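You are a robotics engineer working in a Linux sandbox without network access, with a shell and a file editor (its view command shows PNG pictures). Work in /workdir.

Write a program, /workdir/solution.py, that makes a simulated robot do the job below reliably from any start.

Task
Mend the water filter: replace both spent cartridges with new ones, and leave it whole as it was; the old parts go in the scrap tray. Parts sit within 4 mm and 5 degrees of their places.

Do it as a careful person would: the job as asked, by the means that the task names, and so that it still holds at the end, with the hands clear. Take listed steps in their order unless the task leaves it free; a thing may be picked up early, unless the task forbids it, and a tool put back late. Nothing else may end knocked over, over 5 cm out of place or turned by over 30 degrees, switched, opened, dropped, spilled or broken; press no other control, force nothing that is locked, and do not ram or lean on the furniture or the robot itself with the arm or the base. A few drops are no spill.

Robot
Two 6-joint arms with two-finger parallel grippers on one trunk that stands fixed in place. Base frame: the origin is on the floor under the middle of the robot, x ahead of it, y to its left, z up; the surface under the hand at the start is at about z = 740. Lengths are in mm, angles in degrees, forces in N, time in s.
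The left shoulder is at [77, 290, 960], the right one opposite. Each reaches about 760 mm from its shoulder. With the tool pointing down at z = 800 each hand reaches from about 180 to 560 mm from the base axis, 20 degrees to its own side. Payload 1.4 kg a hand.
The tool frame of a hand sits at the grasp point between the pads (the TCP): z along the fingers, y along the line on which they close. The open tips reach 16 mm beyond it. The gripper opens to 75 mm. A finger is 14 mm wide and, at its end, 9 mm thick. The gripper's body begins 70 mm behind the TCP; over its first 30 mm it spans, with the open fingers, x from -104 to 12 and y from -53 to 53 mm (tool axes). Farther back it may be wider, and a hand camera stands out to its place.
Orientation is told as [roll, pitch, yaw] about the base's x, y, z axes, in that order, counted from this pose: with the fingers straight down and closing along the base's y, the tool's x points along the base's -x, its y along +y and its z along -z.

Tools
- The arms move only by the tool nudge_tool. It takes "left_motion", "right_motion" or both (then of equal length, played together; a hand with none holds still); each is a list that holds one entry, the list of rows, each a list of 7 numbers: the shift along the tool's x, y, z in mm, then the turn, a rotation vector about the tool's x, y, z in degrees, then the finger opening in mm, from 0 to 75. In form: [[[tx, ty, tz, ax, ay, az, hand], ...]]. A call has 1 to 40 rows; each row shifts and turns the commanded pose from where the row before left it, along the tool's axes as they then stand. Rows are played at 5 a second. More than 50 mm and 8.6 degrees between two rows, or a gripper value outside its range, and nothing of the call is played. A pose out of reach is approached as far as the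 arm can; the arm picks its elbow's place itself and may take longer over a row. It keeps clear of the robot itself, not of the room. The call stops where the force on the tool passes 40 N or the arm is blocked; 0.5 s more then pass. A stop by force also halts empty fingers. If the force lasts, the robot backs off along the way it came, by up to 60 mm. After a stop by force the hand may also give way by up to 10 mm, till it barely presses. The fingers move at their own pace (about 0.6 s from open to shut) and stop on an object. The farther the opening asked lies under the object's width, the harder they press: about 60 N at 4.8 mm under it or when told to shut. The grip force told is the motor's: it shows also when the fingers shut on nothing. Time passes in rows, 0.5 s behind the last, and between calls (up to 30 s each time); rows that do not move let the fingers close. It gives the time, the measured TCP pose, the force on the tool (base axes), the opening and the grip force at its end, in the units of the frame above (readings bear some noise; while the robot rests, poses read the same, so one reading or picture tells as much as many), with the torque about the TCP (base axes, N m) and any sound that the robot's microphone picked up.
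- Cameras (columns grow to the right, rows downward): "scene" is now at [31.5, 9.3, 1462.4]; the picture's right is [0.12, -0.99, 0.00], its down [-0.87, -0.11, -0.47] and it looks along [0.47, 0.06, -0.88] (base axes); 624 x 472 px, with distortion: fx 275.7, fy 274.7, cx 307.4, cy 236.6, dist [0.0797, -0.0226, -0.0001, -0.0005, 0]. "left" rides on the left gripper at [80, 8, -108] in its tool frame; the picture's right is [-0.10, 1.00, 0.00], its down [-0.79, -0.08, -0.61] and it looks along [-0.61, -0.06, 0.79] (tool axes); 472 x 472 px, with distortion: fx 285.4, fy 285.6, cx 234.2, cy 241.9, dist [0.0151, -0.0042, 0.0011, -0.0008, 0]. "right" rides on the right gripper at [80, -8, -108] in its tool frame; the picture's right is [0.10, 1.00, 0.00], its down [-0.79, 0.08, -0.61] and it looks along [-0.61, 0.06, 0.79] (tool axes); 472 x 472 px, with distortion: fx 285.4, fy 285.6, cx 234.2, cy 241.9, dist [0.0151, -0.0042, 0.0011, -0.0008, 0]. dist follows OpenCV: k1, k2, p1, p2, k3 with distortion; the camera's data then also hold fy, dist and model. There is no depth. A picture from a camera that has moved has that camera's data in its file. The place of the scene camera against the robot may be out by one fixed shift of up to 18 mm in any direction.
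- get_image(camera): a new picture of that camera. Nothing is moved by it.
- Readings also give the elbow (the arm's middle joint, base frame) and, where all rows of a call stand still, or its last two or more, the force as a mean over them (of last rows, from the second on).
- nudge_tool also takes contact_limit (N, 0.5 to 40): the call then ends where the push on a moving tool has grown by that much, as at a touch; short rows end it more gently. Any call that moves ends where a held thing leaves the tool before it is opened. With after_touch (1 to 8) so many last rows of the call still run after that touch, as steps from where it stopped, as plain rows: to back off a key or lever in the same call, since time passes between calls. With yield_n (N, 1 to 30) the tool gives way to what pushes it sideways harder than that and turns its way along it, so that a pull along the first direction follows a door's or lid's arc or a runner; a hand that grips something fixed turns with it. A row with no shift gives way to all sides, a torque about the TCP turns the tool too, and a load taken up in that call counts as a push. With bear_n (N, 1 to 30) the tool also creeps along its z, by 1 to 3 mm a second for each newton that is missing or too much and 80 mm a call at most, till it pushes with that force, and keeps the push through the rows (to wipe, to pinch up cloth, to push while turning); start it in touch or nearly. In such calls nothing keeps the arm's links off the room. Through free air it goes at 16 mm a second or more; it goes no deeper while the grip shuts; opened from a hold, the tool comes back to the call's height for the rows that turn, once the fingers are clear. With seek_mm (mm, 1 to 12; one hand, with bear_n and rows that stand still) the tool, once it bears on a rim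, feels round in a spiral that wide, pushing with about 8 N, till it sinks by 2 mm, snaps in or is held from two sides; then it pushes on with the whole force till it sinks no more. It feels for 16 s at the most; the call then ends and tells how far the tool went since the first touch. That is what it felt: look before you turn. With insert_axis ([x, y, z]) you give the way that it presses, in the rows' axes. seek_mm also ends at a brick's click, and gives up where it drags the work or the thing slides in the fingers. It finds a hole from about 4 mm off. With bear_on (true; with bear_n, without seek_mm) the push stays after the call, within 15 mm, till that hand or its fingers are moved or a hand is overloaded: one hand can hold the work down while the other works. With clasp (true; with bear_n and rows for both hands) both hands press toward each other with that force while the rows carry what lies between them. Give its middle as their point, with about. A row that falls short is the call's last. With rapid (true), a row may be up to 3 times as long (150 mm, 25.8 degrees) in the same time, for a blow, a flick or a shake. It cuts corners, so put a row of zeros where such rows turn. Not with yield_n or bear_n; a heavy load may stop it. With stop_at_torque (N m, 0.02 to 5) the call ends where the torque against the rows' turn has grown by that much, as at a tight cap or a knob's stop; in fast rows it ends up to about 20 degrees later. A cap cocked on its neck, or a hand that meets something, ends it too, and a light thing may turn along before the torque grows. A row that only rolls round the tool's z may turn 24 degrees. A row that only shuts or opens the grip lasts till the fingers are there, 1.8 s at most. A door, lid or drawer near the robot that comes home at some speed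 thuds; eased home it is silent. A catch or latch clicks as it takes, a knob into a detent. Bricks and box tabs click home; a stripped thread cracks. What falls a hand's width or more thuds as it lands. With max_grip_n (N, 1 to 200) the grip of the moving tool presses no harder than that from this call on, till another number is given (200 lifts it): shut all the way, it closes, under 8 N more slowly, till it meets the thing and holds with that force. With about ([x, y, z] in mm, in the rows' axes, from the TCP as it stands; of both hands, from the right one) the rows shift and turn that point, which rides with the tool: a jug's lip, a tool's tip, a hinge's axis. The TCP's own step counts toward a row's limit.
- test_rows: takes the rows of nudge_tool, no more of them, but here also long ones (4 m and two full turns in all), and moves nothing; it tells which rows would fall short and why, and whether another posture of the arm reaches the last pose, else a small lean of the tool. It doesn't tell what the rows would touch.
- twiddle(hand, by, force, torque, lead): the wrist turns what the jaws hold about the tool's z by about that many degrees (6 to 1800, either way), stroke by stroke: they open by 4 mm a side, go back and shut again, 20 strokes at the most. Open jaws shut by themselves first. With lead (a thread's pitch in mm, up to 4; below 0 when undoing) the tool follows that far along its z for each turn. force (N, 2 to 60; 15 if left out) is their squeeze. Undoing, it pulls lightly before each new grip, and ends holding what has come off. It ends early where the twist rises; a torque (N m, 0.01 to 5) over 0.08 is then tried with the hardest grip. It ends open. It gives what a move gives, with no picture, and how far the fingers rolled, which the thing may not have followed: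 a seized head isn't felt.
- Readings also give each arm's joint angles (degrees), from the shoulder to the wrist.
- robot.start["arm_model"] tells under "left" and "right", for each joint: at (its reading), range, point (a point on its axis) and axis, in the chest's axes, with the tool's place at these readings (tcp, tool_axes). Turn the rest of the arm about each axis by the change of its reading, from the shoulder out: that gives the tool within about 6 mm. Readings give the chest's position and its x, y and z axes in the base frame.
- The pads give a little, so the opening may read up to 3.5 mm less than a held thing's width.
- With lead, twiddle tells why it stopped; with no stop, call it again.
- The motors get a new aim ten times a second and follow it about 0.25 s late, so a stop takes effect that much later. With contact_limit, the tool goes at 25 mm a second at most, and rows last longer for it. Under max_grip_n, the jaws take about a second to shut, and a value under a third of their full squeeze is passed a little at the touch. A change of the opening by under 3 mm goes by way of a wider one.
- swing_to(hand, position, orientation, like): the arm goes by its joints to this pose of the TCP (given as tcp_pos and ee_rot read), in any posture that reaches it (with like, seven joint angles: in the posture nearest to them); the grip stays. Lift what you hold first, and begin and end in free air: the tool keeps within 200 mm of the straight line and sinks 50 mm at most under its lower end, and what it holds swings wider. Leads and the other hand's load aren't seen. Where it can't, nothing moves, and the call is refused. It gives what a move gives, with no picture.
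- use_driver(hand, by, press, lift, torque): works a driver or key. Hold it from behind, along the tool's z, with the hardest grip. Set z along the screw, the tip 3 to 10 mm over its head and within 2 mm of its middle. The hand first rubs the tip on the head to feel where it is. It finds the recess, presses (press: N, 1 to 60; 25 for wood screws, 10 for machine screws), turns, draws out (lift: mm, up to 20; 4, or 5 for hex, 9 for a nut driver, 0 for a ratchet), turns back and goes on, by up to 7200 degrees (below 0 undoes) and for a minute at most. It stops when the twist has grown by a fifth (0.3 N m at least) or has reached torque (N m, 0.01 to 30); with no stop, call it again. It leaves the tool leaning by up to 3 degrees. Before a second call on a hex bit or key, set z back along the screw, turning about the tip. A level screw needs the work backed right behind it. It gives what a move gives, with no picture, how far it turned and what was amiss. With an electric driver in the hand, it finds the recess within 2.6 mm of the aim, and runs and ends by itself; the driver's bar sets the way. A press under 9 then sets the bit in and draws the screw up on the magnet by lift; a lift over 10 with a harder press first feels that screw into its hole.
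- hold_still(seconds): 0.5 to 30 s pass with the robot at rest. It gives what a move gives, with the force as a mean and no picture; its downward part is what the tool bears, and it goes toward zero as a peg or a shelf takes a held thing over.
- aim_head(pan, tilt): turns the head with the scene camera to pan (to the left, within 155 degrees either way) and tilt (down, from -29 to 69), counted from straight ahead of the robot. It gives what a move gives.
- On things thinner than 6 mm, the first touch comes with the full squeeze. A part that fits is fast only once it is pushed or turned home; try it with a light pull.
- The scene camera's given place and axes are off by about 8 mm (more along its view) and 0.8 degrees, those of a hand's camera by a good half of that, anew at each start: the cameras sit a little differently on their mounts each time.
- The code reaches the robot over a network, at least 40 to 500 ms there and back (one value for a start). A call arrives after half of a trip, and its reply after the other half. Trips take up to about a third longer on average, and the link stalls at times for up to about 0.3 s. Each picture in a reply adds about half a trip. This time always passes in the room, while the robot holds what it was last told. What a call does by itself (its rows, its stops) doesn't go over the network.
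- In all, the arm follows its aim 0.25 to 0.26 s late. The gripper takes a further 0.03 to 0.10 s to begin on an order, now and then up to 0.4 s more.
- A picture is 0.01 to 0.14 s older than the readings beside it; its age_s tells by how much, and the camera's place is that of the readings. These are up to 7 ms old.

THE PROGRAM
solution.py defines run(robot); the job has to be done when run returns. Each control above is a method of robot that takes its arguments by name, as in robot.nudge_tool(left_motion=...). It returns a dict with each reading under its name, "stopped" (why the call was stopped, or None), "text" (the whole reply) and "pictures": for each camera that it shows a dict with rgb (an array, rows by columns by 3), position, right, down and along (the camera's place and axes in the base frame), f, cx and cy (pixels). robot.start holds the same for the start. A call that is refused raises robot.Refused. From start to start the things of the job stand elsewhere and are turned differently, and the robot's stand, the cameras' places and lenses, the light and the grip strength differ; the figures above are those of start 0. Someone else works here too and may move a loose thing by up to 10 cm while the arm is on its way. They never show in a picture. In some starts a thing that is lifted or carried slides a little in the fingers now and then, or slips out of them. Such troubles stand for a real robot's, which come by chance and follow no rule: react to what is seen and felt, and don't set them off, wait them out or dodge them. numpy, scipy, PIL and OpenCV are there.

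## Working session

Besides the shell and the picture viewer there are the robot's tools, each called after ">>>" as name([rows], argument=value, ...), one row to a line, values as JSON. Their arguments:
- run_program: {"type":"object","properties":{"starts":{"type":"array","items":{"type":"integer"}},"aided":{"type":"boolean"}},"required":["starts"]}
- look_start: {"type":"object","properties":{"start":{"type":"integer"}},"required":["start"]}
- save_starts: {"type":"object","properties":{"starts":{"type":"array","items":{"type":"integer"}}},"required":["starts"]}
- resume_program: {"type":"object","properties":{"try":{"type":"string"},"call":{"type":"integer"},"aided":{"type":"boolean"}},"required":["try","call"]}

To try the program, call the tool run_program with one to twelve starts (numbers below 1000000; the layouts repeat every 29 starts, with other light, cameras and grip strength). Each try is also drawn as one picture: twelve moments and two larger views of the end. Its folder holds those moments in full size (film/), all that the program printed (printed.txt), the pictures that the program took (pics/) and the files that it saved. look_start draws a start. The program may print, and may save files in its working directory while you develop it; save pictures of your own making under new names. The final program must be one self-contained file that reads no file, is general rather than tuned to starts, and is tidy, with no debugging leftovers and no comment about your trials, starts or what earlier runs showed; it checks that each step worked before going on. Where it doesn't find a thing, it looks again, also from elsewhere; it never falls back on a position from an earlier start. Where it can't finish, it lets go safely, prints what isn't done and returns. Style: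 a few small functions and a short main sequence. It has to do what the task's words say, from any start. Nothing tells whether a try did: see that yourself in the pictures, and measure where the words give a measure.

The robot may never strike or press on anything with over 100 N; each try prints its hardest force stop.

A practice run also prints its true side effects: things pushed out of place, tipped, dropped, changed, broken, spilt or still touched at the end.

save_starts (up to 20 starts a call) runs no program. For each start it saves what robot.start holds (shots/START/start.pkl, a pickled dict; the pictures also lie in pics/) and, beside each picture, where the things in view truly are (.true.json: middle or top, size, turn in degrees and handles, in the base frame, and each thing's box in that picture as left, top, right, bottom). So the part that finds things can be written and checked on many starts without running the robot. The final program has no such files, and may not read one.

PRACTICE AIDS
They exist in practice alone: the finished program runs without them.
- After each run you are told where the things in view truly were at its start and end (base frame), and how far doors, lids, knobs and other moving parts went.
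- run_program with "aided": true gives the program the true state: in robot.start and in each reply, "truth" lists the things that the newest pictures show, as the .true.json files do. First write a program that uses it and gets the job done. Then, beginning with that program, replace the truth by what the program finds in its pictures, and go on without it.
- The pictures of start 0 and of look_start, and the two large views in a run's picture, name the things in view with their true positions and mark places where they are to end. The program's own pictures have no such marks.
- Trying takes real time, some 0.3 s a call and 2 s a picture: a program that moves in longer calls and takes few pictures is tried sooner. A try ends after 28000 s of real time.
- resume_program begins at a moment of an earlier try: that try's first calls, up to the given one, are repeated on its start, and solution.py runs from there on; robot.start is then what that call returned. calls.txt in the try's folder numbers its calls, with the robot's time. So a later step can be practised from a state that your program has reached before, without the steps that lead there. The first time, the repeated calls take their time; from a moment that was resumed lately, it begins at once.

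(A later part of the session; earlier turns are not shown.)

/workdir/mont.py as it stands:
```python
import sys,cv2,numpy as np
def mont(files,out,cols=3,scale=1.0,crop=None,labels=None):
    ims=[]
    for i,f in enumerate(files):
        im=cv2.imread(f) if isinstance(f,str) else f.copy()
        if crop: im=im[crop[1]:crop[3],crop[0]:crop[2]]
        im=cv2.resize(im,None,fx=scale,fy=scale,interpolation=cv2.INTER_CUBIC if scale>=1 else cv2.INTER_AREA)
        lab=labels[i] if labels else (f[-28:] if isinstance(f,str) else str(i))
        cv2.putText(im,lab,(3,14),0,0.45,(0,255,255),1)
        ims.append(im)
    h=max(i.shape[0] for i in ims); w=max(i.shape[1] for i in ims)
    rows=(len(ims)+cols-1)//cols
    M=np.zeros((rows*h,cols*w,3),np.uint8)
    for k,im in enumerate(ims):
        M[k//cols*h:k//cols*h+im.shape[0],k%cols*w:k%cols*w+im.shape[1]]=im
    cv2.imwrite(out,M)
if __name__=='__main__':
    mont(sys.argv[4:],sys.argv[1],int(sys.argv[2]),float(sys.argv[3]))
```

```bash
cd /workdir; ls -R runs/003_start0 | head -60; head -c 3500 runs/003_start0/printed.txt | cut -c1-400; cat runs/003_start0/calls.txt | cut -c1-200 | tail -20; python -c "
import pickle
L=pickle.load(open('runs/003_start0/log.pkl','rb'))
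for r in L[13:]:
    if 'left_tcp_pos' in r: print({k:v for k,v in r.items() if k.startswith('left') or k not in L[0]})
"
```

```text
runs/003_start0:
calls.txt
film
film.png
log.pkl
pics
printed.txt
solution.py

runs/003_start0/film:
00_0s.png
01_5s.png
02_5s.png
03_11s.png
04_11s.png
05_16s.png
06_16s.png
07_22s.png
08_22s.png
09_24s.png
10_24s.png
11_24s.png

runs/003_start0/pics:
000_left.json
000_left.png
000_right.json
000_right.png
000_scene.json
000_scene.png
015_right.json
015_right.png
018_left.json
018_left.png
020_left.json
020_left.png
023_left.json
023_left.png
025_left.json
025_left.png
027_left.json
027_left.png
029_left.json
029_left.png
032_left.json
032_left.png
034_left.json
034_left.png
035_scene.json
035_scene.png
/workdir/runs/003_start0 ['.link', 'solution.py', 'printed.txt', 'pics'] True 2 ['Refused', 'start']
[{'name': 'water filter', 'centre': [383.0, -38.0, 828.0], 'size': [207.0, 99.0, 176.0], 'yaw': -104.0, 'tilt': 0, 'foot_top_z': [740.0, 916.0]}, {'name': 'filter hood', 'centre': [393.0, -18.0, 839.0], 'size': [135.0, 60.0, 139.0], 'yaw': -104.0, 'tilt': 0, 'foot_top_z': [770.0, 909.0]}, {'name': 'fresh cartridge', 'centre': [320.0, 189.0, 794.0], 'size': [44.0, 44.0, 109.0], 'yaw': -78.0, 'tilt'
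right 2.2 err [-2.6  1.9 -2. ] [-0.3  1.8 -2.5] [0.8, -0.2, 0.3] None []
time_s: 2.2
left_tcp_pos: [303.9, 133.3, 983.1]
left_ee_rot: [-0.8, 0.1, -0.7]
left_wrist_force: [0.0, -0.8, -0.3]
left_torque: [0.03, -0.02, 0.02]
left_width: 75.1
left_finger_force: 0.0
left_joint angles: [29.8, 13.0, 0.0, 89.4, 77.3, 89.2, 29.0]
left_elbow: [128.0, 259.1, 1217.4]
right_tcp_pos: [247.4, -398.1, 998.0]
right_ee_rot: [-0.3, -8.2, -2.5]
right_wrist_force: [0.8, -0.2, 0.3]
right_torque: [0.03, 0.1, -0.04]
right_width: 75.1
right_finger_force: 0.1
right_joint angles: [-25.3, -11.4, 0.0, 109.8, 73.9, 87.1, -22.6]
right_elbow: [30.7, -283.7, 1219.6]
right joints allow a turn about the tool's z of: [160.0, -90.0]
chest position: [-0.1, -0.1, 960.0]
chest axes: [[1.0, -0.0001, 0.0], [0.0001, 1.0, 0.0], [0.0, 0.0, 1.0]]
head pan, tilt: [6.9, 61.8]
dict_keys(['stopped', 'text', 'time_s', 'left_tcp_pos', 'left_ee_rot', 'left_wrist_force', 'left_torque', 'left_width', 'left_finger_force', 'left_joint angles', 'left_elbow', 'right_tcp_pos', 'right_ee_rot', 'right_wrist_force', 'right_torque', 'right_width', 'right_finger_force', 'right_joint angles', 'right_elbow', "right joints allow a turn about the tool's z of", 'chest position', 'chest axes
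time_s: 3.8
left_tcp_pos: [303.8, 133.3, 983.1]
left_ee_rot: [-0.8, 0.1, -0.7]
left_wrist_force: [0.9, 0.2, 0.0]
left_mean force: [-0.21, 0.02, 0.0]
left_torque: [0.0, -0.03, -0.01]
left_width: 75.1
left_finger_force: 0.1
left_joint angles: [29.8, 13.0, 0.0, 89.4, 77.3, 89.2, 29.0]
left_elbow: [128.0, 259.1, 1217.4]
right_tcp_pos: [247.5, -399.5, 997.9]
right_ee_rot: [0.0, -8.6, -0.2]
right_wrist_force: [2.2, -0.3, 1.2]
right_mean force: [2.61, -0.29, 1.05]
right_torque: [-0.03, 0.13, -0.03]
right_width: 75.1
right_finger_force: 0.1
right_joint angles: [-25.8, -11.4, 0.0, 109.8, 73.8, 86.3, -25.3]
right_elbow: [30.7, -283.7, 1219.6]
chest position: [-0.1, -0.1, 960.0]
chest axes: [[1.0, 0.0, 0.0], [
12 11.6 s nudge_tool
13 11.7 s get_image
14 11.8 s test_rows
15 13.4 s nudge_tool
16 13.4 s get_image
17 14.7 s nudge_tool
18 14.7 s get_image
19 16.2 s nudge_tool
20 16.2 s get_image
21 17.7 s nudge_tool
22 17.8 s get_image
23 19.6 s nudge_tool
24 19.7 s get_image
25 20.7 s nudge_tool
26 20.8 s get_image
27 22.2 s nudge_tool
28 22.3 s get_image
29 23.9 s nudge_tool
30 24.0 s get_image
31 24.1 s get_image
{'left_tcp_pos': [328.2, 60.0, 961.4], 'left_ee_rot': [-0.8, -0.3, -27.9], 'left_wrist_force': [-5.1, 3.8, -2.1], 'left_torque': [-0.06, 0.0, 0.04], 'left_width': 75.1, 'left_finger_force': 0.1, 'left_joint angles': [40.0, 29.2, 0.0, 72.0, 78.4, 89.3, 12.1], 'left_elbow': [176.4, 204.4, 1189.6], "left joints allow a turn about the tool's z of": [130.0, -110.0]}
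{'left_tcp_pos': [369.7, 63.6, 958.4], 'left_ee_rot': [-0.6, -7.7, -38.2], 'left_wrist_force': [-3.7, 2.3, -2.0], 'left_torque': [0.03, 0.08, 0.04], 'left_width': 75.1, 'left_finger_force': 0.1, 'left_joint angles': [37.1, 29.3, 0.0, 71.7, 71.3, 89.2, -1.0], 'left_elbow': [178.2, 212.3, 1190.7], "left joints allow a turn about the tool's z of": [120.0, -120.0]}
{'left_tcp_pos': [393.6, 24.7, 970.5], 'left_ee_rot': [-1.8, -5.3, -22.4], 'left_wrist_force': [-7.6, 6.9, -4.3], 'left_torque': [-0.07, -0.03, -0.1], 'left_width': 75.1, 'left_finger_force': 0.0, 'left_joint angles': [37.9, 45.7, 0.0, 42.2, 86.5, 89.7, 15.4], 'left_elbow': [226.8, 171.4, 1143.4], 'left hand out of reach, approached as far as the arm can': 'row 4 (row 4: joint 4 at its end (1 is at the shoulder); short by 13.0 mm and 6.0 degrees)', "left joints allow a turn about the tool's z of": [140.0, -100.0]}
{'left_tcp_pos': [333.0, 40.9, 933.4], 'left_ee_rot': [0.0, -19.5, -13.5], 'left_wrist_force': [3.6, -3.4, 2.5], 'left_torque': [0.03, 0.08, -0.07], 'left_width': 75.1, 'left_finger_force': 0.0, 'left_joint angles': [44.6, 16.2, 0.0, 96.2, 50.7, 99.9, 29.6], 'left_elbow': [126.8, 238.4, 1213.0], "left joints allow a turn about the tool's z of": [150.0, -80.0]}
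{'left_tcp_pos': [367.3, 230.4, 890.1], 'left_ee_rot': [0.7, -14.0, -28.4], 'left_wrist_force': [2.1, -1.5, 3.6], 'left_torque': [0.02, 0.06, 0.07], 'left_width': 75.1, 'left_finger_force': 0.0, 'left_joint angles': [13.3, 9.3, 0.0, 114.5, 42.5, 87.1, -14.7], 'left_elbow': [122.3, 284.0, 1222.0], "left joints allow a turn about the tool's z of": [100.0, -140.0]}
{'left_tcp_pos': [430.9, 280.0, 890.3], 'left_ee_rot': [0.5, -15.5, -21.3], 'left_wrist_force': [-4.6, 0.6, -0.5], 'left_torque': [0.02, -0.02, 0.07], 'left_width': 75.1, 'left_finger_force': 0.1, 'left_joint angles': [3.2, 19.7, 0.0, 101.3, 44.1, 85.8, -17.4], 'left_elbow': [168.9, 293.2, 1206.5], "left joints allow a turn about the tool's z of": [100.0, -140.0]}
{'left_tcp_pos': [439.2, 165.8, 938.2], 'left_ee_rot': [-1.8, -31.8, -13.5], 'left_wrist_force': [5.7, -1.8, 1.6], 'left_torque': [0.03, 0.09, -0.07], 'left_width': 75.1, 'left_finger_force': 0.1, 'left_joint angles': [19.5, 10.1, 0.0, 106.1, 31.9, 91.4, 5.1], 'left_elbow': [121.7, 280.3, 1219.7], "left joints allow a turn about the tool's z of": [130.0, -110.0]}
{'left_tcp_pos': [360.3, 336.7, 980.1], 'left_ee_rot': [-0.6, -6.9, -9.6], 'left_wrist_force': [-5.1, -0.8, -3.0], 'left_torque': [-0.03, -0.08, 0.06], 'left_width': 75.1, 'left_finger_force': 0.1, 'left_joint angles': [-6.1, 9.8, 0.0, 93.0, 70.6, 87.6, -15.6], 'left_elbow': [125.8, 306.9, 1221.5], "left joints allow a turn about the tool's z of": [100.0, -140.0]}
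```

```bash
cd /workdir; python mont.py v/a.png 3 1.3 runs/003_start0/pics/0{18,20,23,25,27,29}_left.png
```

```text
(no output)
```

View /workdir/v/a.png

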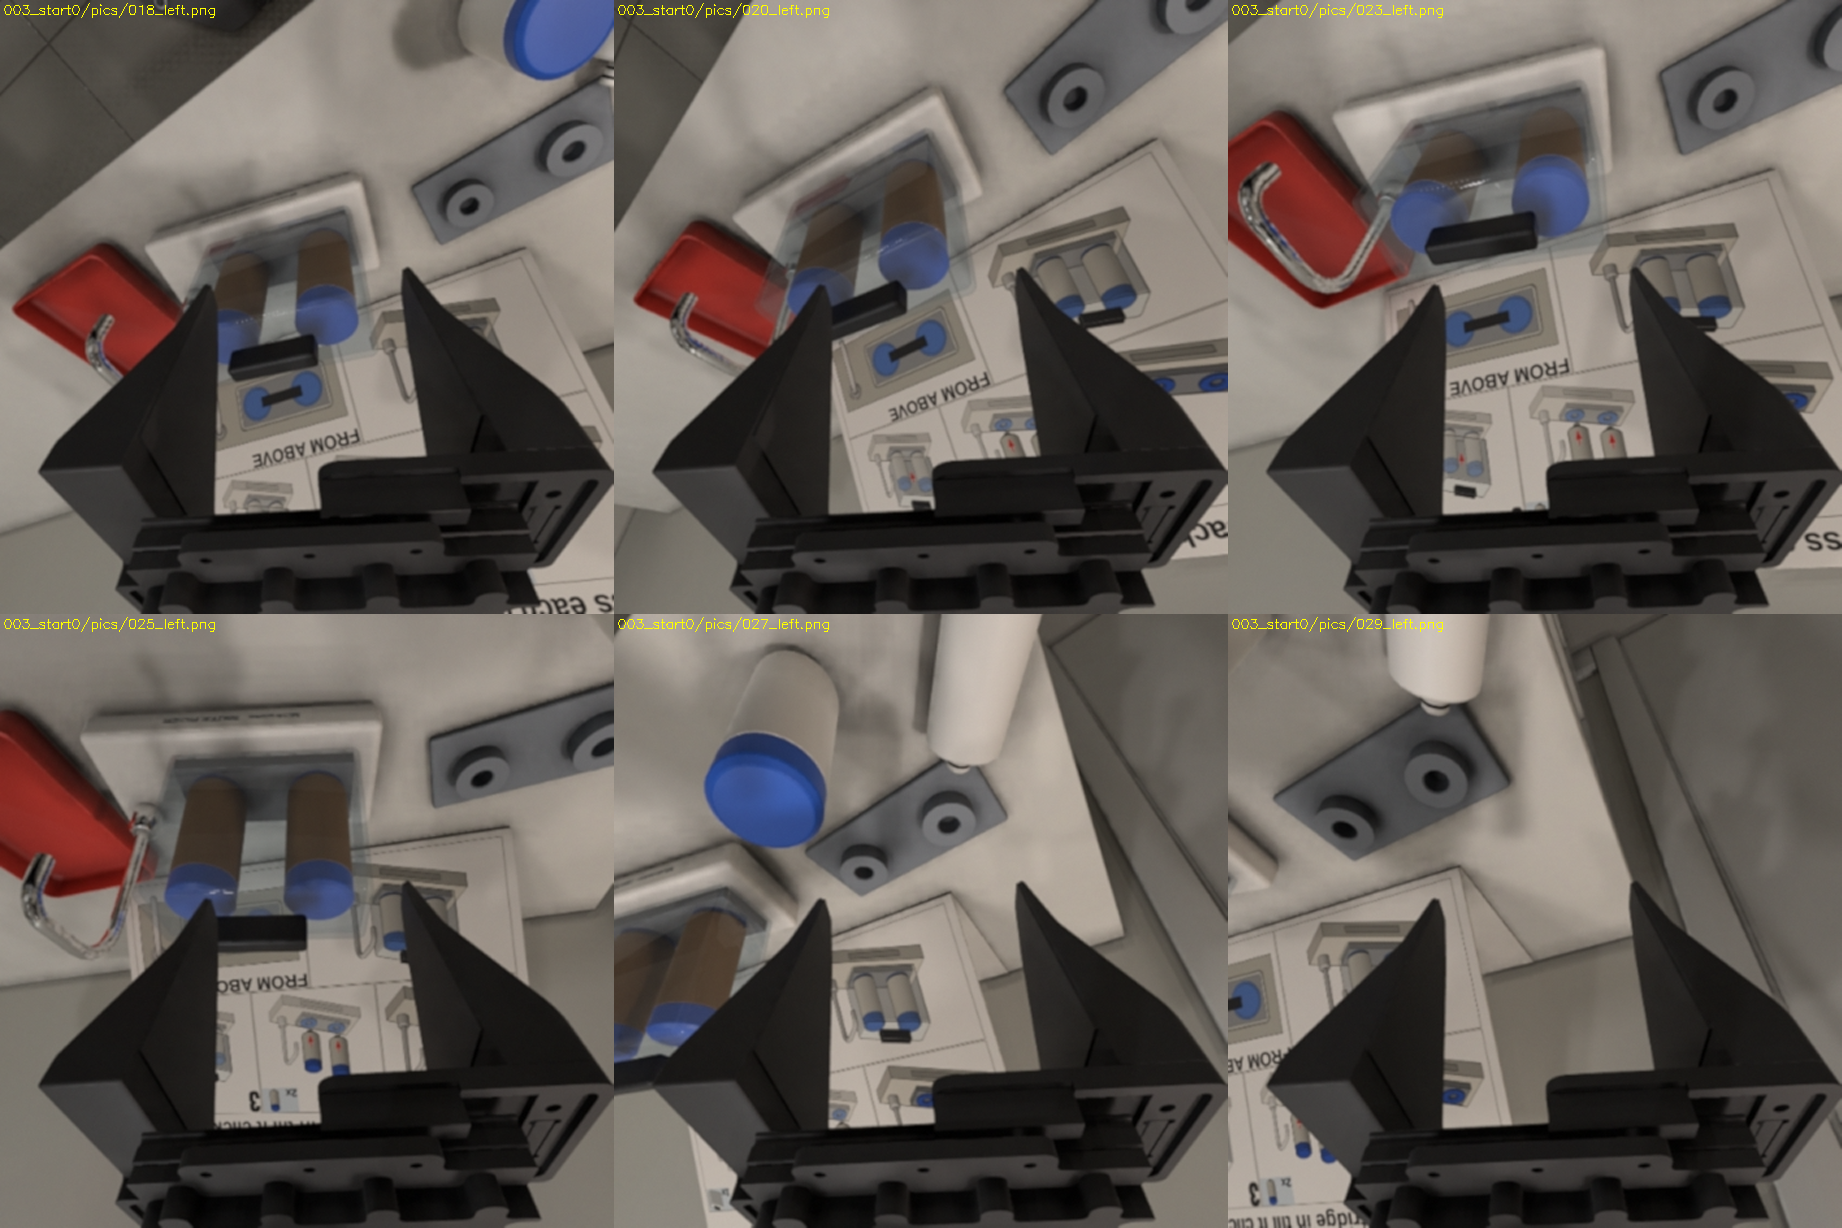

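```bash
cd /workdir; cat > kin.py <<'E'
import numpy as np,pickle,cv2
np.set_printoptions(precision=1,suppress=True,linewidth=170)
DOWN=np.diag([-1.,1,-1])
J=[0,1,3,4,5,6]
inv=np.linalg.inv;norm=np.linalg.norm
def rv(v): return cv2.Rodrigues(np.radians(np.asarray(v,float)))[0]
def vr(R): return np.degrees(cv2.Rodrigues(np.ascontiguousarray(R[:3,:3]))[0].ravel())
def T(R=np.eye(3),p=(0,0,0)):
    M=np.eye(4);M[:3,:3]=R;M[:3,3]=p;return M
def read_pose(r,h):
    a,b,c=r[h+'_ee_rot']
    return T(rv([0,0,c])@rv([0,b,0])@rv([a,0,0])@DOWN,r[h+'_tcp_pos'])
def joints(r,h): return np.array(r[h+'_joint angles'])[J]
def grip(p,az,tilt): return T(rv([0,0,az])@rv([0,-tilt,0])@DOWN,p)
LO=np.array([-148,-88,2,-88,2,-118.]);HI=np.array([173,118,175,88,178,118.])
SG={'left':1,'right':-1}
def fk(h,q,full=False):
    s=SG[h];M=T(rv([0,0,-s*q[0]]),[60,300*s,960]);F=[M]
    for p,v in (([20,0,0],[0,q[1],0]),([0,0,264],[0,q[2]-90,0]),([245,0,60],[0,q[3]-90,0]),([0,0,-74],[s*(q[4]-90),0,0]),([0,0,0],[0,0,s*q[5]])):
        M=M@T(rv(v),p);F.append(M)
    M=M@T(DOWN,[-44,0,-166.3])
    return (M,F) if full else M
def ik(h,G):
    s=SG[h];W=G[:3,3]+G[:3,:3]@[-44,0,-166.3]-[60,300*s,960]
    az=np.arctan2(W[1],W[0]);R=rv([0,0,-np.degrees(az)])@G[:3,:3]@DOWN
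    u=R[:,2];side=np.arcsin(np.clip(-u[1],-1,1));pitch=np.arctan2(u[0],u[2]);roll=np.arctan2(R[1,0],R[1,1])
    r=np.hypot(W[0],W[1])-20+74*np.sin(pitch);z=W[2]+74*np.cos(pitch)
    d=np.hypot(r,z);L=np.hypot(245,60)
    c=(d*d-264**2-L*L)/(2*264*L)
    if abs(c)>1: return None
    bend=np.arccos(c);q2=np.arctan2(r,z)-np.arctan2(L*np.sin(bend),264+L*c)
    q3=bend+np.arctan2(60,245)
    return np.degrees([-s*az,q2,q3,pitch-q2-q3+np.pi,np.pi/2+s*side,s*roll])
def margin(h,G):
    q=ik(h,G)
    return -99 if q is None else min((q-LO).min(),(HI-q).min(),q[2]-13.8-15)
def rows(A,B,w,step=40,ang=7):
    v=vr(A[:3,:3].T@B[:3,:3]);d=B[:3,3]-A[:3,3]
    n=int(max(1,np.ceil(norm(d)/step),np.ceil(norm(v)/ang)))
    v=v/n;d=d/n;R=A[:3,:3];out=[]
    for i in range(n):
        out.append([*map(float,R.T@d),*map(float,v),float(w)]);R=R@rv(v)
    return out
if __name__=='__main__':
    L=pickle.load(open('runs/003_start0/log.pkl','rb'))
    for r in L[::2]+[pickle.load(open(f'shots/{i}/start.pkl','rb')) for i in (2,5,14)]:
        if 'left_tcp_pos' not in r: continue
        for h in SG:
            M=read_pose(r,h);q=joints(r,h);F=fk(h,q)
            print(h,F[:3,3]-M[:3,3],vr(F[:3,:3]@M[:3,:3].T),ik(h,M)-q,end=' | ')
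        print()
    import json
    for i in range(29):
        th=json.load(open(f'shots/{i}/pics/000_scene.true.json'))['things']
        t=[t for t in th if t['name']=='filter hood'][0];x,y,_=t['centre'];a=t['yaw']+90
        print(i,x,y,a,end=' ')
        for h in SG:
            for da in (0,-90*SG[h]):
                print(h[0],da,[tl for tl in range(0,75,5) if min(margin(h,grip([x,y,z],a+da,tl)) for z in (905,1035))>3][:1],end=' ')
        print()
E
time python kin.py
```

```text
left [ 0.3 -0.   0.3] [-0.  -0.1 -0.1] [-0.   0.   0.   0.  -0.   0.1] | right [-0.2 -0.1 -0.3] [-0.   0.2  0. ] [ 0.  -0.1  0.  -0.1  0.1  0. ] | 
left [-0.1 -0.1 -0.1] [-0.   0.  -0.1] [-0.   0.  -0.   0.   0.1  0.1] | right [ 0.1 -0.1  0.1] [-0. -0. -0.] [ 0. -0.  0.  0. -0. -0.] | 
left [-0.2 -0.1 -0.1] [-0.   0.  -0.1] [-0.   0.  -0.1  0.   0.1  0.1] | right [-0.   0.3 -0.1] [-0.  -0.   0.1] [-0.1  0.1 -0.1  0.   0.  -0. ] | 
left [-0.2 -0.1 -0.1] [-0.   0.  -0.1] [-0.   0.  -0.1  0.   0.1  0.1] | right [ 0.   0.3 -0.1] [ 0.  -0.   0.1] [-0.1  0.  -0.1  0.   0.  -0. ] | 
left [-0.2 -0.1 -0.1] [-0.   0.  -0.1] [-0.   0.  -0.1  0.   0.1  0.1] | right [-0.1  0.1  0.2] [-0.  -0.1 -0.1] [ 0.   0.1 -0.   0.   0.  -0. ] | 
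left [-0.1 -0.1 -0.1] [-0.   0.  -0.1] [-0.   0.  -0.   0.   0.1  0.1] | right [0.2 0.1 0.1] [-0. -0. -0.] [-0.   0.   0.   0.  -0.  -0.1] | 
left [ 0.  -0.1 -0.4] [ 0.1  0.  -0.1] [-0.1  0.  -0.2  0.1 -0.1  0. ] | right [0.  0.  0.1] [-0.  0. -0.] [ 0.  -0.   0.1 -0.1  0.   0. ] | 
left [-0.2 -0.1 -0.1] [ 0.  0. -0.] [-0.   0.  -0.1  0.  -0.  -0. ] | right [-0.3 -0.   0.3] [ 0. -0.  0.] [ 0.   0.1 -0.  -0.   0.   0. ] | 
left [-0.1 -0.3 -0. ] [-0. -0.  0.] [-0.   0.  -0.   0.1  0.  -0. ] | right [-0.1 -0.1 -0.2] [ 0.  -0.1  0. ] [ 0.   0.1 -0.1  0.1  0.   0. ] | 
0 393.0 -18.0 -14.0 l 0 [25] l -90 [35] r 0 [30] r 90 [20] 
1 497.0 45.0 -13.0 l 0 [30] l -90 [] r 0 [55] r 90 [50] 
2 379.0 2.0 8.0 l 0 [25] l -90 [25] r 0 [20] r 90 [30] 
3 439.0 -43.0 6.0 l 0 [40] l -90 [40] r 0 [25] r 90 [40] 
4 521.0 58.0 -2.0 l 0 [35] l -90 [60] r 0 [55] r 90 [65] 
5 337.0 -119.0 -1.0 l 0 [45] l -90 [35] r 0 [10] r 90 [15] 
6 470.0 -20.0 7.0 l 0 [45] l -90 [45] r 0 [30] r 90 [50] 
7 415.0 31.0 -8.0 l 0 [20] l -90 [35] r 0 [35] r 90 [30] 
8 450.0 106.0 -7.0 l 0 [20] l -90 [50] r 0 [60] r 90 [50] 
9 450.0 -14.0 3.0 l 0 [35] l -90 [40] r 0 [30] r 90 [40] 
10 388.0 4.0 23.0 l 0 [40] l -90 [20] r 0 [20] r 90 [50] 
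11 483.0 -55.0 3.0 l 0 [50] l -90 [55] r 0 [30] r 90 [50] 
12 463.0 41.0 0.0 l 0 [30] l -90 [40] r 0 [45] r 90 [50] 
13 436.0 -28.0 4.0 l 0 [35] l -90 [35] r 0 [25] r 90 [35] 
14 338.0 -120.0 14.0 l 0 [] l -90 [30] r 0 [10] r 90 [20] 
15 388.0 -103.0 3.0 l 0 [50] l -90 [40] r 0 [15] r 90 [20] 
16 418.0 16.0 1.0 l 0 [25] l -90 [30] r 0 [30] r 90 [35] 
17 476.0 -90.0 27.0 l 0 [] l -90 [45] r 0 [25] r 90 [] 
18 385.0 -27.0 -1.0 l 0 [30] l -90 [30] r 0 [20] r 90 [25] 
19 448.0 10.0 -21.0 l 0 [30] l -90 [] r 0 [45] r 90 [30] 
20 356.0 -38.0 -6.0 l 0 [25] l -90 [25] r 0 [20] r 90 [20] 
21 433.0 8.0 32.0 l 0 [60] l -90 [25] r 0 [25] r 90 [] 
22 509.0 84.0 2.0 l 0 [30] l -90 [50] r 0 [55] r 90 [65] 
23 440.0 86.0 -1.0 l 0 [20] l -90 [35] r 0 [50] r 90 [50] 
24 397.0 -2.0 9.0 l 0 [30] l -90 [25] r 0 [25] r 90 [30] 
25 353.0 28.0 -2.0 l 0 [20] l -90 [20] r 0 [25] r 90 [25] 
26 400.0 89.0 13.0 l 0 [20] l -90 [20] r 0 [40] r 90 [50] 
27 346.0 32.0 5.0 l 0 [20] l -90 [15] r 0 [25] r 90 [25] 
28 407.0 -49.0 8.0 l 0 [40] l -90 [35] r 0 [20] r 90 [30] 
real	0m1.439s
user	0m1.128s
sys	0m0.149s
```

```bash
cd /workdir; cat > solution.py <<'E'
import sys;sys.path.insert(0,'/workdir')
from kin import *
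def run(robot):
    log=[];last=robot.start
    def rec(tag,r,**k): log.append((tag,r,k));return r
    rec('start',last)
    th={t['name']:t for t in last['truth']}
    c=np.array(th['filter hood']['centre'])
    cmd={}
    def swing(h,G):
        a=np.degrees(__import__('scipy.spatial.transform',fromlist=['x']).Rotation.from_matrix(G[:3,:3]@DOWN).as_euler('xyz'))
        r=robot.swing_to(hand=h,position=[float(x) for x in G[:3,3]],orientation=[float(x) for x in a]);cmd[h]=G
        print('swing',r['time_s'],joints(r,h)-ik(h,G),r['stopped'])
        return rec('swing',r,h=h,cmd=G)
    def go(h,G,w=75,still=0,**k):
        r=robot.nudge_tool(**{h+'_motion':[rows(cmd[h],G,w)+[[0,0,0,0,0,0,w]]*still]},**k);cmd[h]=G
        return rec('go',r,h=h,cmd=G)
    swing('left',grip([250,450,1000],0,15))
    for h in ('right','left'):
        G=grip([c[0]-20,c[1]+SG[h]*30,990],-20*SG[h],20)
        swing(h,G);q0=ik(h,G)
        rec('pic',robot.get_image(camera=h),h=h)
        for j in range(6):
            amp=[2,2,2,6,6,6][j];out=[]
            for k,f in enumerate([.5,1,.75,.5,.25,0,-.25,-.5,-1,-.75,-.5,-.25,0,.25,.5,0]):
                q=q0.copy();q[j]+=amp*f
                r=go(h,fk(h,q),still=1);out.append(joints(r,h)[j]-q0[j])
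                if k in(1,5,8,12): rec('pic',robot.get_image(camera=h),h=h,j=j)
            print(h,j,amp,np.array(out))
        swing(h,grip([250,450*SG[h],1000],0,15))
    pickle.dump(log,open('log.pkl','wb'))
E
```

```text
(no output)
```

>>> run_program(starts=[9,16], aided=true)

```text
start 9: the program ran to its end; ended at 197 s after 247 calls; force stops 0; side effects: none; picture: runs/004_start9/film.png
truly, at the start (base frame, mm): water filter middle [447.0, -35.0, 828.0], turned -87.0 degrees; filter hood middle [450.0, -14.0, 839.0], turned -87.0 degrees; fresh cartridge middle [385.0, 252.0, 794.0], turned 60.0 degrees; fresh cartridge middle [382.0, 172.0, 794.0], turned 141.0 degrees; spent cartridge middle [448.0, 23.0, 825.0], turned -87.0 degrees; spent cartridge middle [452.0, -51.0, 825.0], turned -87.0 degrees; filter scrap top [435.0, -240.0, 744.0], turned -90.0 degrees; scrap tray middle [435.0, -240.0, 755.0], turned -90.0 degrees; cartridge holder middle [470.0, 200.0, 751.0], turned -90.0 degrees; filter leaflet middle [649.0, 31.0, 873.0], turned -88.0 degrees
truly, at the end (base frame, mm): water filter middle [447.0, -35.0, 828.0], turned -87.0 degrees; filter hood middle [450.0, -14.0, 839.0], turned -87.0 degrees; fresh cartridge middle [385.0, 252.0, 794.0], turned 60.0 degrees; fresh cartridge middle [382.0, 172.0, 794.0], turned 141.0 degrees; spent cartridge middle [448.0, 23.0, 825.0], turned -87.0 degrees; spent cartridge middle [452.0, -51.0, 825.0], turned -87.0 degrees; filter scrap top [435.0, -240.0, 744.0], turned -90.0 degrees; scrap tray middle [435.0, -240.0, 755.0], turned -90.0 degrees; cartridge holder middle [470.0, 200.0, 751.0], turned -90.0 degrees
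swing 1.8 [ 0.5  0.9 -1.1  1.   1.4  3.5] None
swing 2.9 [-0.3 -0.9  1.2  1.1 -1.1  2.2] None
right 0 2 [ 0.6  1.7  1.5  1.4  0.9  0.3 -0.1 -0.7 -1.7 -1.6 -1.4 -0.8 -0.3  0.2  0.8  0.4]
right 1 2 [-0.2  0.8  1.   0.9  0.8  0.9  0.8  0.5 -0.7 -0.9 -0.9 -0.9 -0.8 -0.8  0.  -0.1]
right 2 2 [ 1.   1.2  1.2  1.2  1.2  1.2  0.9  0.7 -0.4 -0.3 -0.3 -0.3 -0.3  0.4  0.6  0.7]
right 3 6 [ 1.6  4.7  4.8  3.5  1.9  0.3 -0.7 -2.7 -5.4 -5.5 -4.4 -2.8 -1.2  0.2  2.4  0.6]
right 4 6 [ 2.1  5.3  5.   3.8  2.2  0.6 -0.9 -2.1 -4.9 -4.9 -3.4 -2.  -0.6  0.8  2.3  0.8]
right 5 6 [ 2.4  5.3  5.2  3.6  2.3  0.6 -1.  -2.3 -5.4 -4.9 -3.5 -2.  -0.5  1.   2.5  0.9]
swing 98.8 [ 0.5  0.8 -1.  -0.2  1.6  2.2] None
swing 100.4 [ 0.4 -1.   1.3 -0.9 -1.9 -2.6] None
left 0 2 [ 0.6  1.6  1.5  1.3  1.   0.3 -0.  -0.6 -1.7 -1.5 -1.3 -1.  -0.5 -0.   0.6  0.2]
left 1 2 [-0.9  0.4  0.4  0.4  0.4  0.3  0.3  0.2 -0.7 -0.7 -0.7 -0.7 -0.7 -0.5 -0.5 -0.6]
left 2 2 [ 0.6  1.   1.   1.   1.   0.9  0.8 -0.3 -0.9 -0.7 -0.7 -0.7 -0.6  0.3  0.2  0.2]
left 3 6 [ 3.3  6.3  5.7  4.2  2.7  1.2 -0.3 -1.8 -4.8 -5.  -3.4 -2.1 -1.4  0.2  1.8  0.6]
left 4 6 [ 2.2  5.1  5.   3.4  2.   0.6 -0.8 -2.4 -5.6 -4.9 -3.5 -2.1 -0.7  0.7  2.4  0.5]
left 5 6 [ 2.1  5.1  5.1  3.7  2.3  0.8 -0.8 -2.3 -5.3 -5.2 -3.7 -2.2 -0.6  0.6  2.2  0.8]
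swing 196.8 [ 0.6  0.8 -1.1 -0.1  1.6  2.5] None

start 16: the program ran to its end; ended at 263 s after 247 calls; force stops 0; side effects: none; picture: runs/004_start16/film.png
truly, at the start (base frame, mm): water filter middle [414.0, -6.0, 828.0], turned -89.0 degrees; filter hood middle [418.0, 16.0, 839.0], turned -89.0 degrees; fresh cartridge middle [584.0, 217.0, 794.0], turned 177.0 degrees; fresh cartridge middle [364.0, 166.0, 794.0], turned 162.0 degrees; spent cartridge middle [417.0, 53.0, 825.0], turned -89.0 degrees; spent cartridge middle [419.0, -21.0, 825.0], turned -89.0 degrees; filter scrap top [435.0, -240.0, 744.0], turned -90.0 degrees; scrap tray middle [435.0, -240.0, 755.0], turned -90.0 degrees; cartridge holder middle [470.0, 200.0, 751.0], turned -90.0 degrees; filter leaflet middle [651.0, -75.0, 873.0], turned -93.0 degrees
truly, at the end (base frame, mm): water filter middle [414.0, -6.0, 828.0], turned -89.0 degrees; filter hood middle [418.0, 16.0, 839.0], turned -89.0 degrees; fresh cartridge middle [584.0, 217.0, 794.0], turned 177.0 degrees; fresh cartridge middle [364.0, 166.0, 794.0], turned 162.0 degrees; spent cartridge middle [417.0, 53.0, 825.0], turned -89.0 degrees; spent cartridge middle [419.0, -21.0, 825.0], turned -89.0 degrees; filter scrap top [435.0, -240.0, 744.0], turned -90.0 degrees; scrap tray middle [435.0, -240.0, 755.0], turned -90.0 degrees; cartridge holder middle [470.0, 200.0, 751.0], turned -90.0 degrees
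swing 2.0 [ 0.4  0.6 -0.8  1.   1.4  3.1] None
swing 3.3 [-0.1 -1.2  1.6  0.9 -1.8  1.6] None
right 0 2 [ 0.7  1.7  1.5  1.4  0.8  0.3 -0.1 -0.6 -1.7 -1.5 -1.3 -0.8 -0.3  0.2  0.7  0.4]
right 1 2 [-0.3  0.8  0.8  0.8  0.8  0.7  0.7  0.4 -0.4 -0.8 -0.8 -0.7 -0.7 -0.7 -0.2 -0.1]
right 2 2 [ 0.5  1.3  1.3  1.3  1.3  1.1  0.7  0.2 -0.8 -0.8 -0.8 -0.8 -0.5 -0.3  1.   1. ]
right 3 6 [ 1.9  5.3  5.4  4.   2.7  1.5 -0.4 -1.8 -4.6 -4.7 -4.3 -2.7 -1.2  0.7  2.1  1.1]
right 4 6 [ 2.   5.1  5.1  3.9  2.3  0.6 -0.5 -2.3 -5.1 -4.9 -3.8 -2.4 -0.9  0.6  2.2  0.8]
right 5 6 [ 2.4  5.2  5.3  4.   2.4  0.9 -0.5 -2.  -4.9 -5.  -3.7 -2.1 -0.7  0.9  2.4  1. ]
swing 132.7 [ 0.4  0.8 -1.  -0.3  1.5  2.3] None
swing 134.6 [ 0.1 -1.1  1.4  0.1 -1.8 -2.3] None
left 0 2 [ 0.5  1.8  1.6  1.4  0.7  0.2 -0.3 -0.6 -1.8 -1.6 -1.5 -1.1 -0.6 -0.1  0.6  0.3]
left 1 2 [ 0.   1.1  1.1  1.1  1.1  1.1  0.9  0.7 -0.3 -0.3 -0.3 -0.3 -0.3 -0.3 -0.2 -0.3]
left 2 2 [ 0.6  1.6  1.6  1.6  1.5  1.   0.1  0.1 -1.3 -1.3 -1.3 -1.2 -1.1 -0.1  0.2  0.2]
left 3 6 [ 2.1  5.   5.5  4.2  2.9  1.  -0.  -2.1 -4.5 -4.6 -4.2 -2.7 -0.8  0.6  2.2  1.4]
left 4 6 [ 1.9  5.1  5.2  3.9  2.2  0.5 -0.6 -2.3 -5.1 -5.  -3.7 -2.2 -0.6  0.9  2.4  1. ]
left 5 6 [ 2.   5.2  5.   3.6  2.1  0.7 -1.  -2.6 -5.3 -5.4 -3.7 -2.5 -0.7  0.7  2.2  0.6]
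swing 262.7 [ 0.4  0.8 -0.9 -0.6  1.7  2.3] None
```

```bash
cd /workdir; cat >> kin.py <<'E'
E
cat > an1.py <<'E'
from kin import *
np.set_printoptions(precision=2)
def jac(h,q):
    M,F=fk(h,q,True);s=SG[h]
    A=np.array([F[0][:3,2]*-s,F[1][:3,1],F[2][:3,1],F[3][:3,1],F[4][:3,0]*s,F[5][:3,2]*s]);P=np.array([f[:3,3] for f in F])
    return np.c_[np.cross(A,M[:3,3]-P)/1000,A]
for run in ('004_start9','004_start16'):
    L=pickle.load(open(f'runs/{run}/log.pkl','rb'))
    for h in SG:
        D=[];TT=[];Q=[]
        for tag,r,k in L:
            if tag=='go' and k['h']==h:
                q=ik(h,read_pose(r,h));D.append(ik(h,k['cmd'])-q);TT.append(jac(h,q)@np.r_[r[h+'_wrist_force'],r[h+'_torque']]);Q.append(q-joints(r,h))
        D=np.array(D);TT=np.array(TT)
        print(run,h,'read diff',np.mean(Q,0),np.std(Q,0))
        for j in range(6):
            c=np.polyfit(np.radians(D[:,j]),TT[:,j],1);print('  ',j,c,np.std(TT[:,j]-np.polyval(c,np.radians(D[:,j]))).round(2),D[:,j].min().round(2),D[:,j].max().round(2))
E
python an1.py
```

```text
004_start9 left read diff [ 0. -0.  0.  0.  0. -0.] [0.04 0.07 0.11 0.08 0.04 0.05]
   0 [-32.61   0.01] 0.23 -0.48 0.56
   1 [12.21  0.27] 0.83 -1.3 1.78
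   2 [-24.23   0.56] 1.32 -1.35 1.14
   3 [-20.02   0.6 ] 1.09 -1.39 1.52
   4 [-4.68 -0.02] 0.1 -0.67 0.94
   5 [-4.68 -0.03] 0.07 -0.87 0.9
004_start9 right read diff [-0.    0.   -0.   -0.    0.01 -0.01] [0.03 0.06 0.1  0.07 0.04 0.04]
   0 [-48.95  -0.05] 0.23 -0.43 0.4
   1 [24.77  0.04] 0.66 -1.5 1.24
   2 [-35.06  -0.13] 1.23 -1.87 0.82
   3 [-55.48   0.2 ] 0.88 -0.83 1.49
   4 [-5.95 -0.03] 0.1 -1.06 0.88
   5 [-2.64  0.01] 0.07 -0.87 0.71
004_start16 left read diff [ 0.   -0.01  0.01 -0.    0.   -0.01] [0.03 0.05 0.07 0.06 0.05 0.05]
   0 [-21.99   0.08] 0.22 -0.45 0.56
   1 [4.73 0.34] 0.63 -1.7 1.25
   2 [-112.65    0.35] 0.76 -1.17 1.05
   3 [-8.97  0.58] 0.8 -1.54 1.17
   4 [-4.65 -0.03] 0.09 -0.96 1.19
   5 [-5.41 -0.02] 0.05 -0.78 0.96
004_start16 right read diff [-0.   -0.02  0.    0.   -0.   -0.  ] [0.03 0.06 0.08 0.07 0.05 0.05]
   0 [-53.38  -0.05] 0.24 -0.42 0.29
   1 [5.45 0.29] 0.56 -1.53 1.28
   2 [-85.88  -0.21] 0.81 -1.18 0.91
   3 [-25.68   0.29] 0.73 -1.5 1.33
   4 [-6.53 -0.04] 0.11 -0.98 1.04
   5 [-4.27 -0.02] 0.06 -1.07 0.82
```

```bash
cd /workdir; ls runs/004_start9/pics | head -12; python -c "
from mont import *
import glob
f=[sorted(glob.glob(f'runs/{r}/pics/*_{h}.png'))[1] for r in ('004_start9','004_start16') for h in ('left','right')]
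mont(f,'v/a.png',2,2,(0,0,472,380))"
```

```text
000_left.json
000_left.png
000_right.json
000_right.png
000_scene.json
000_scene.png
003_right.json
003_right.png
006_right.json
006_right.png
012_right.json
012_right.png
```

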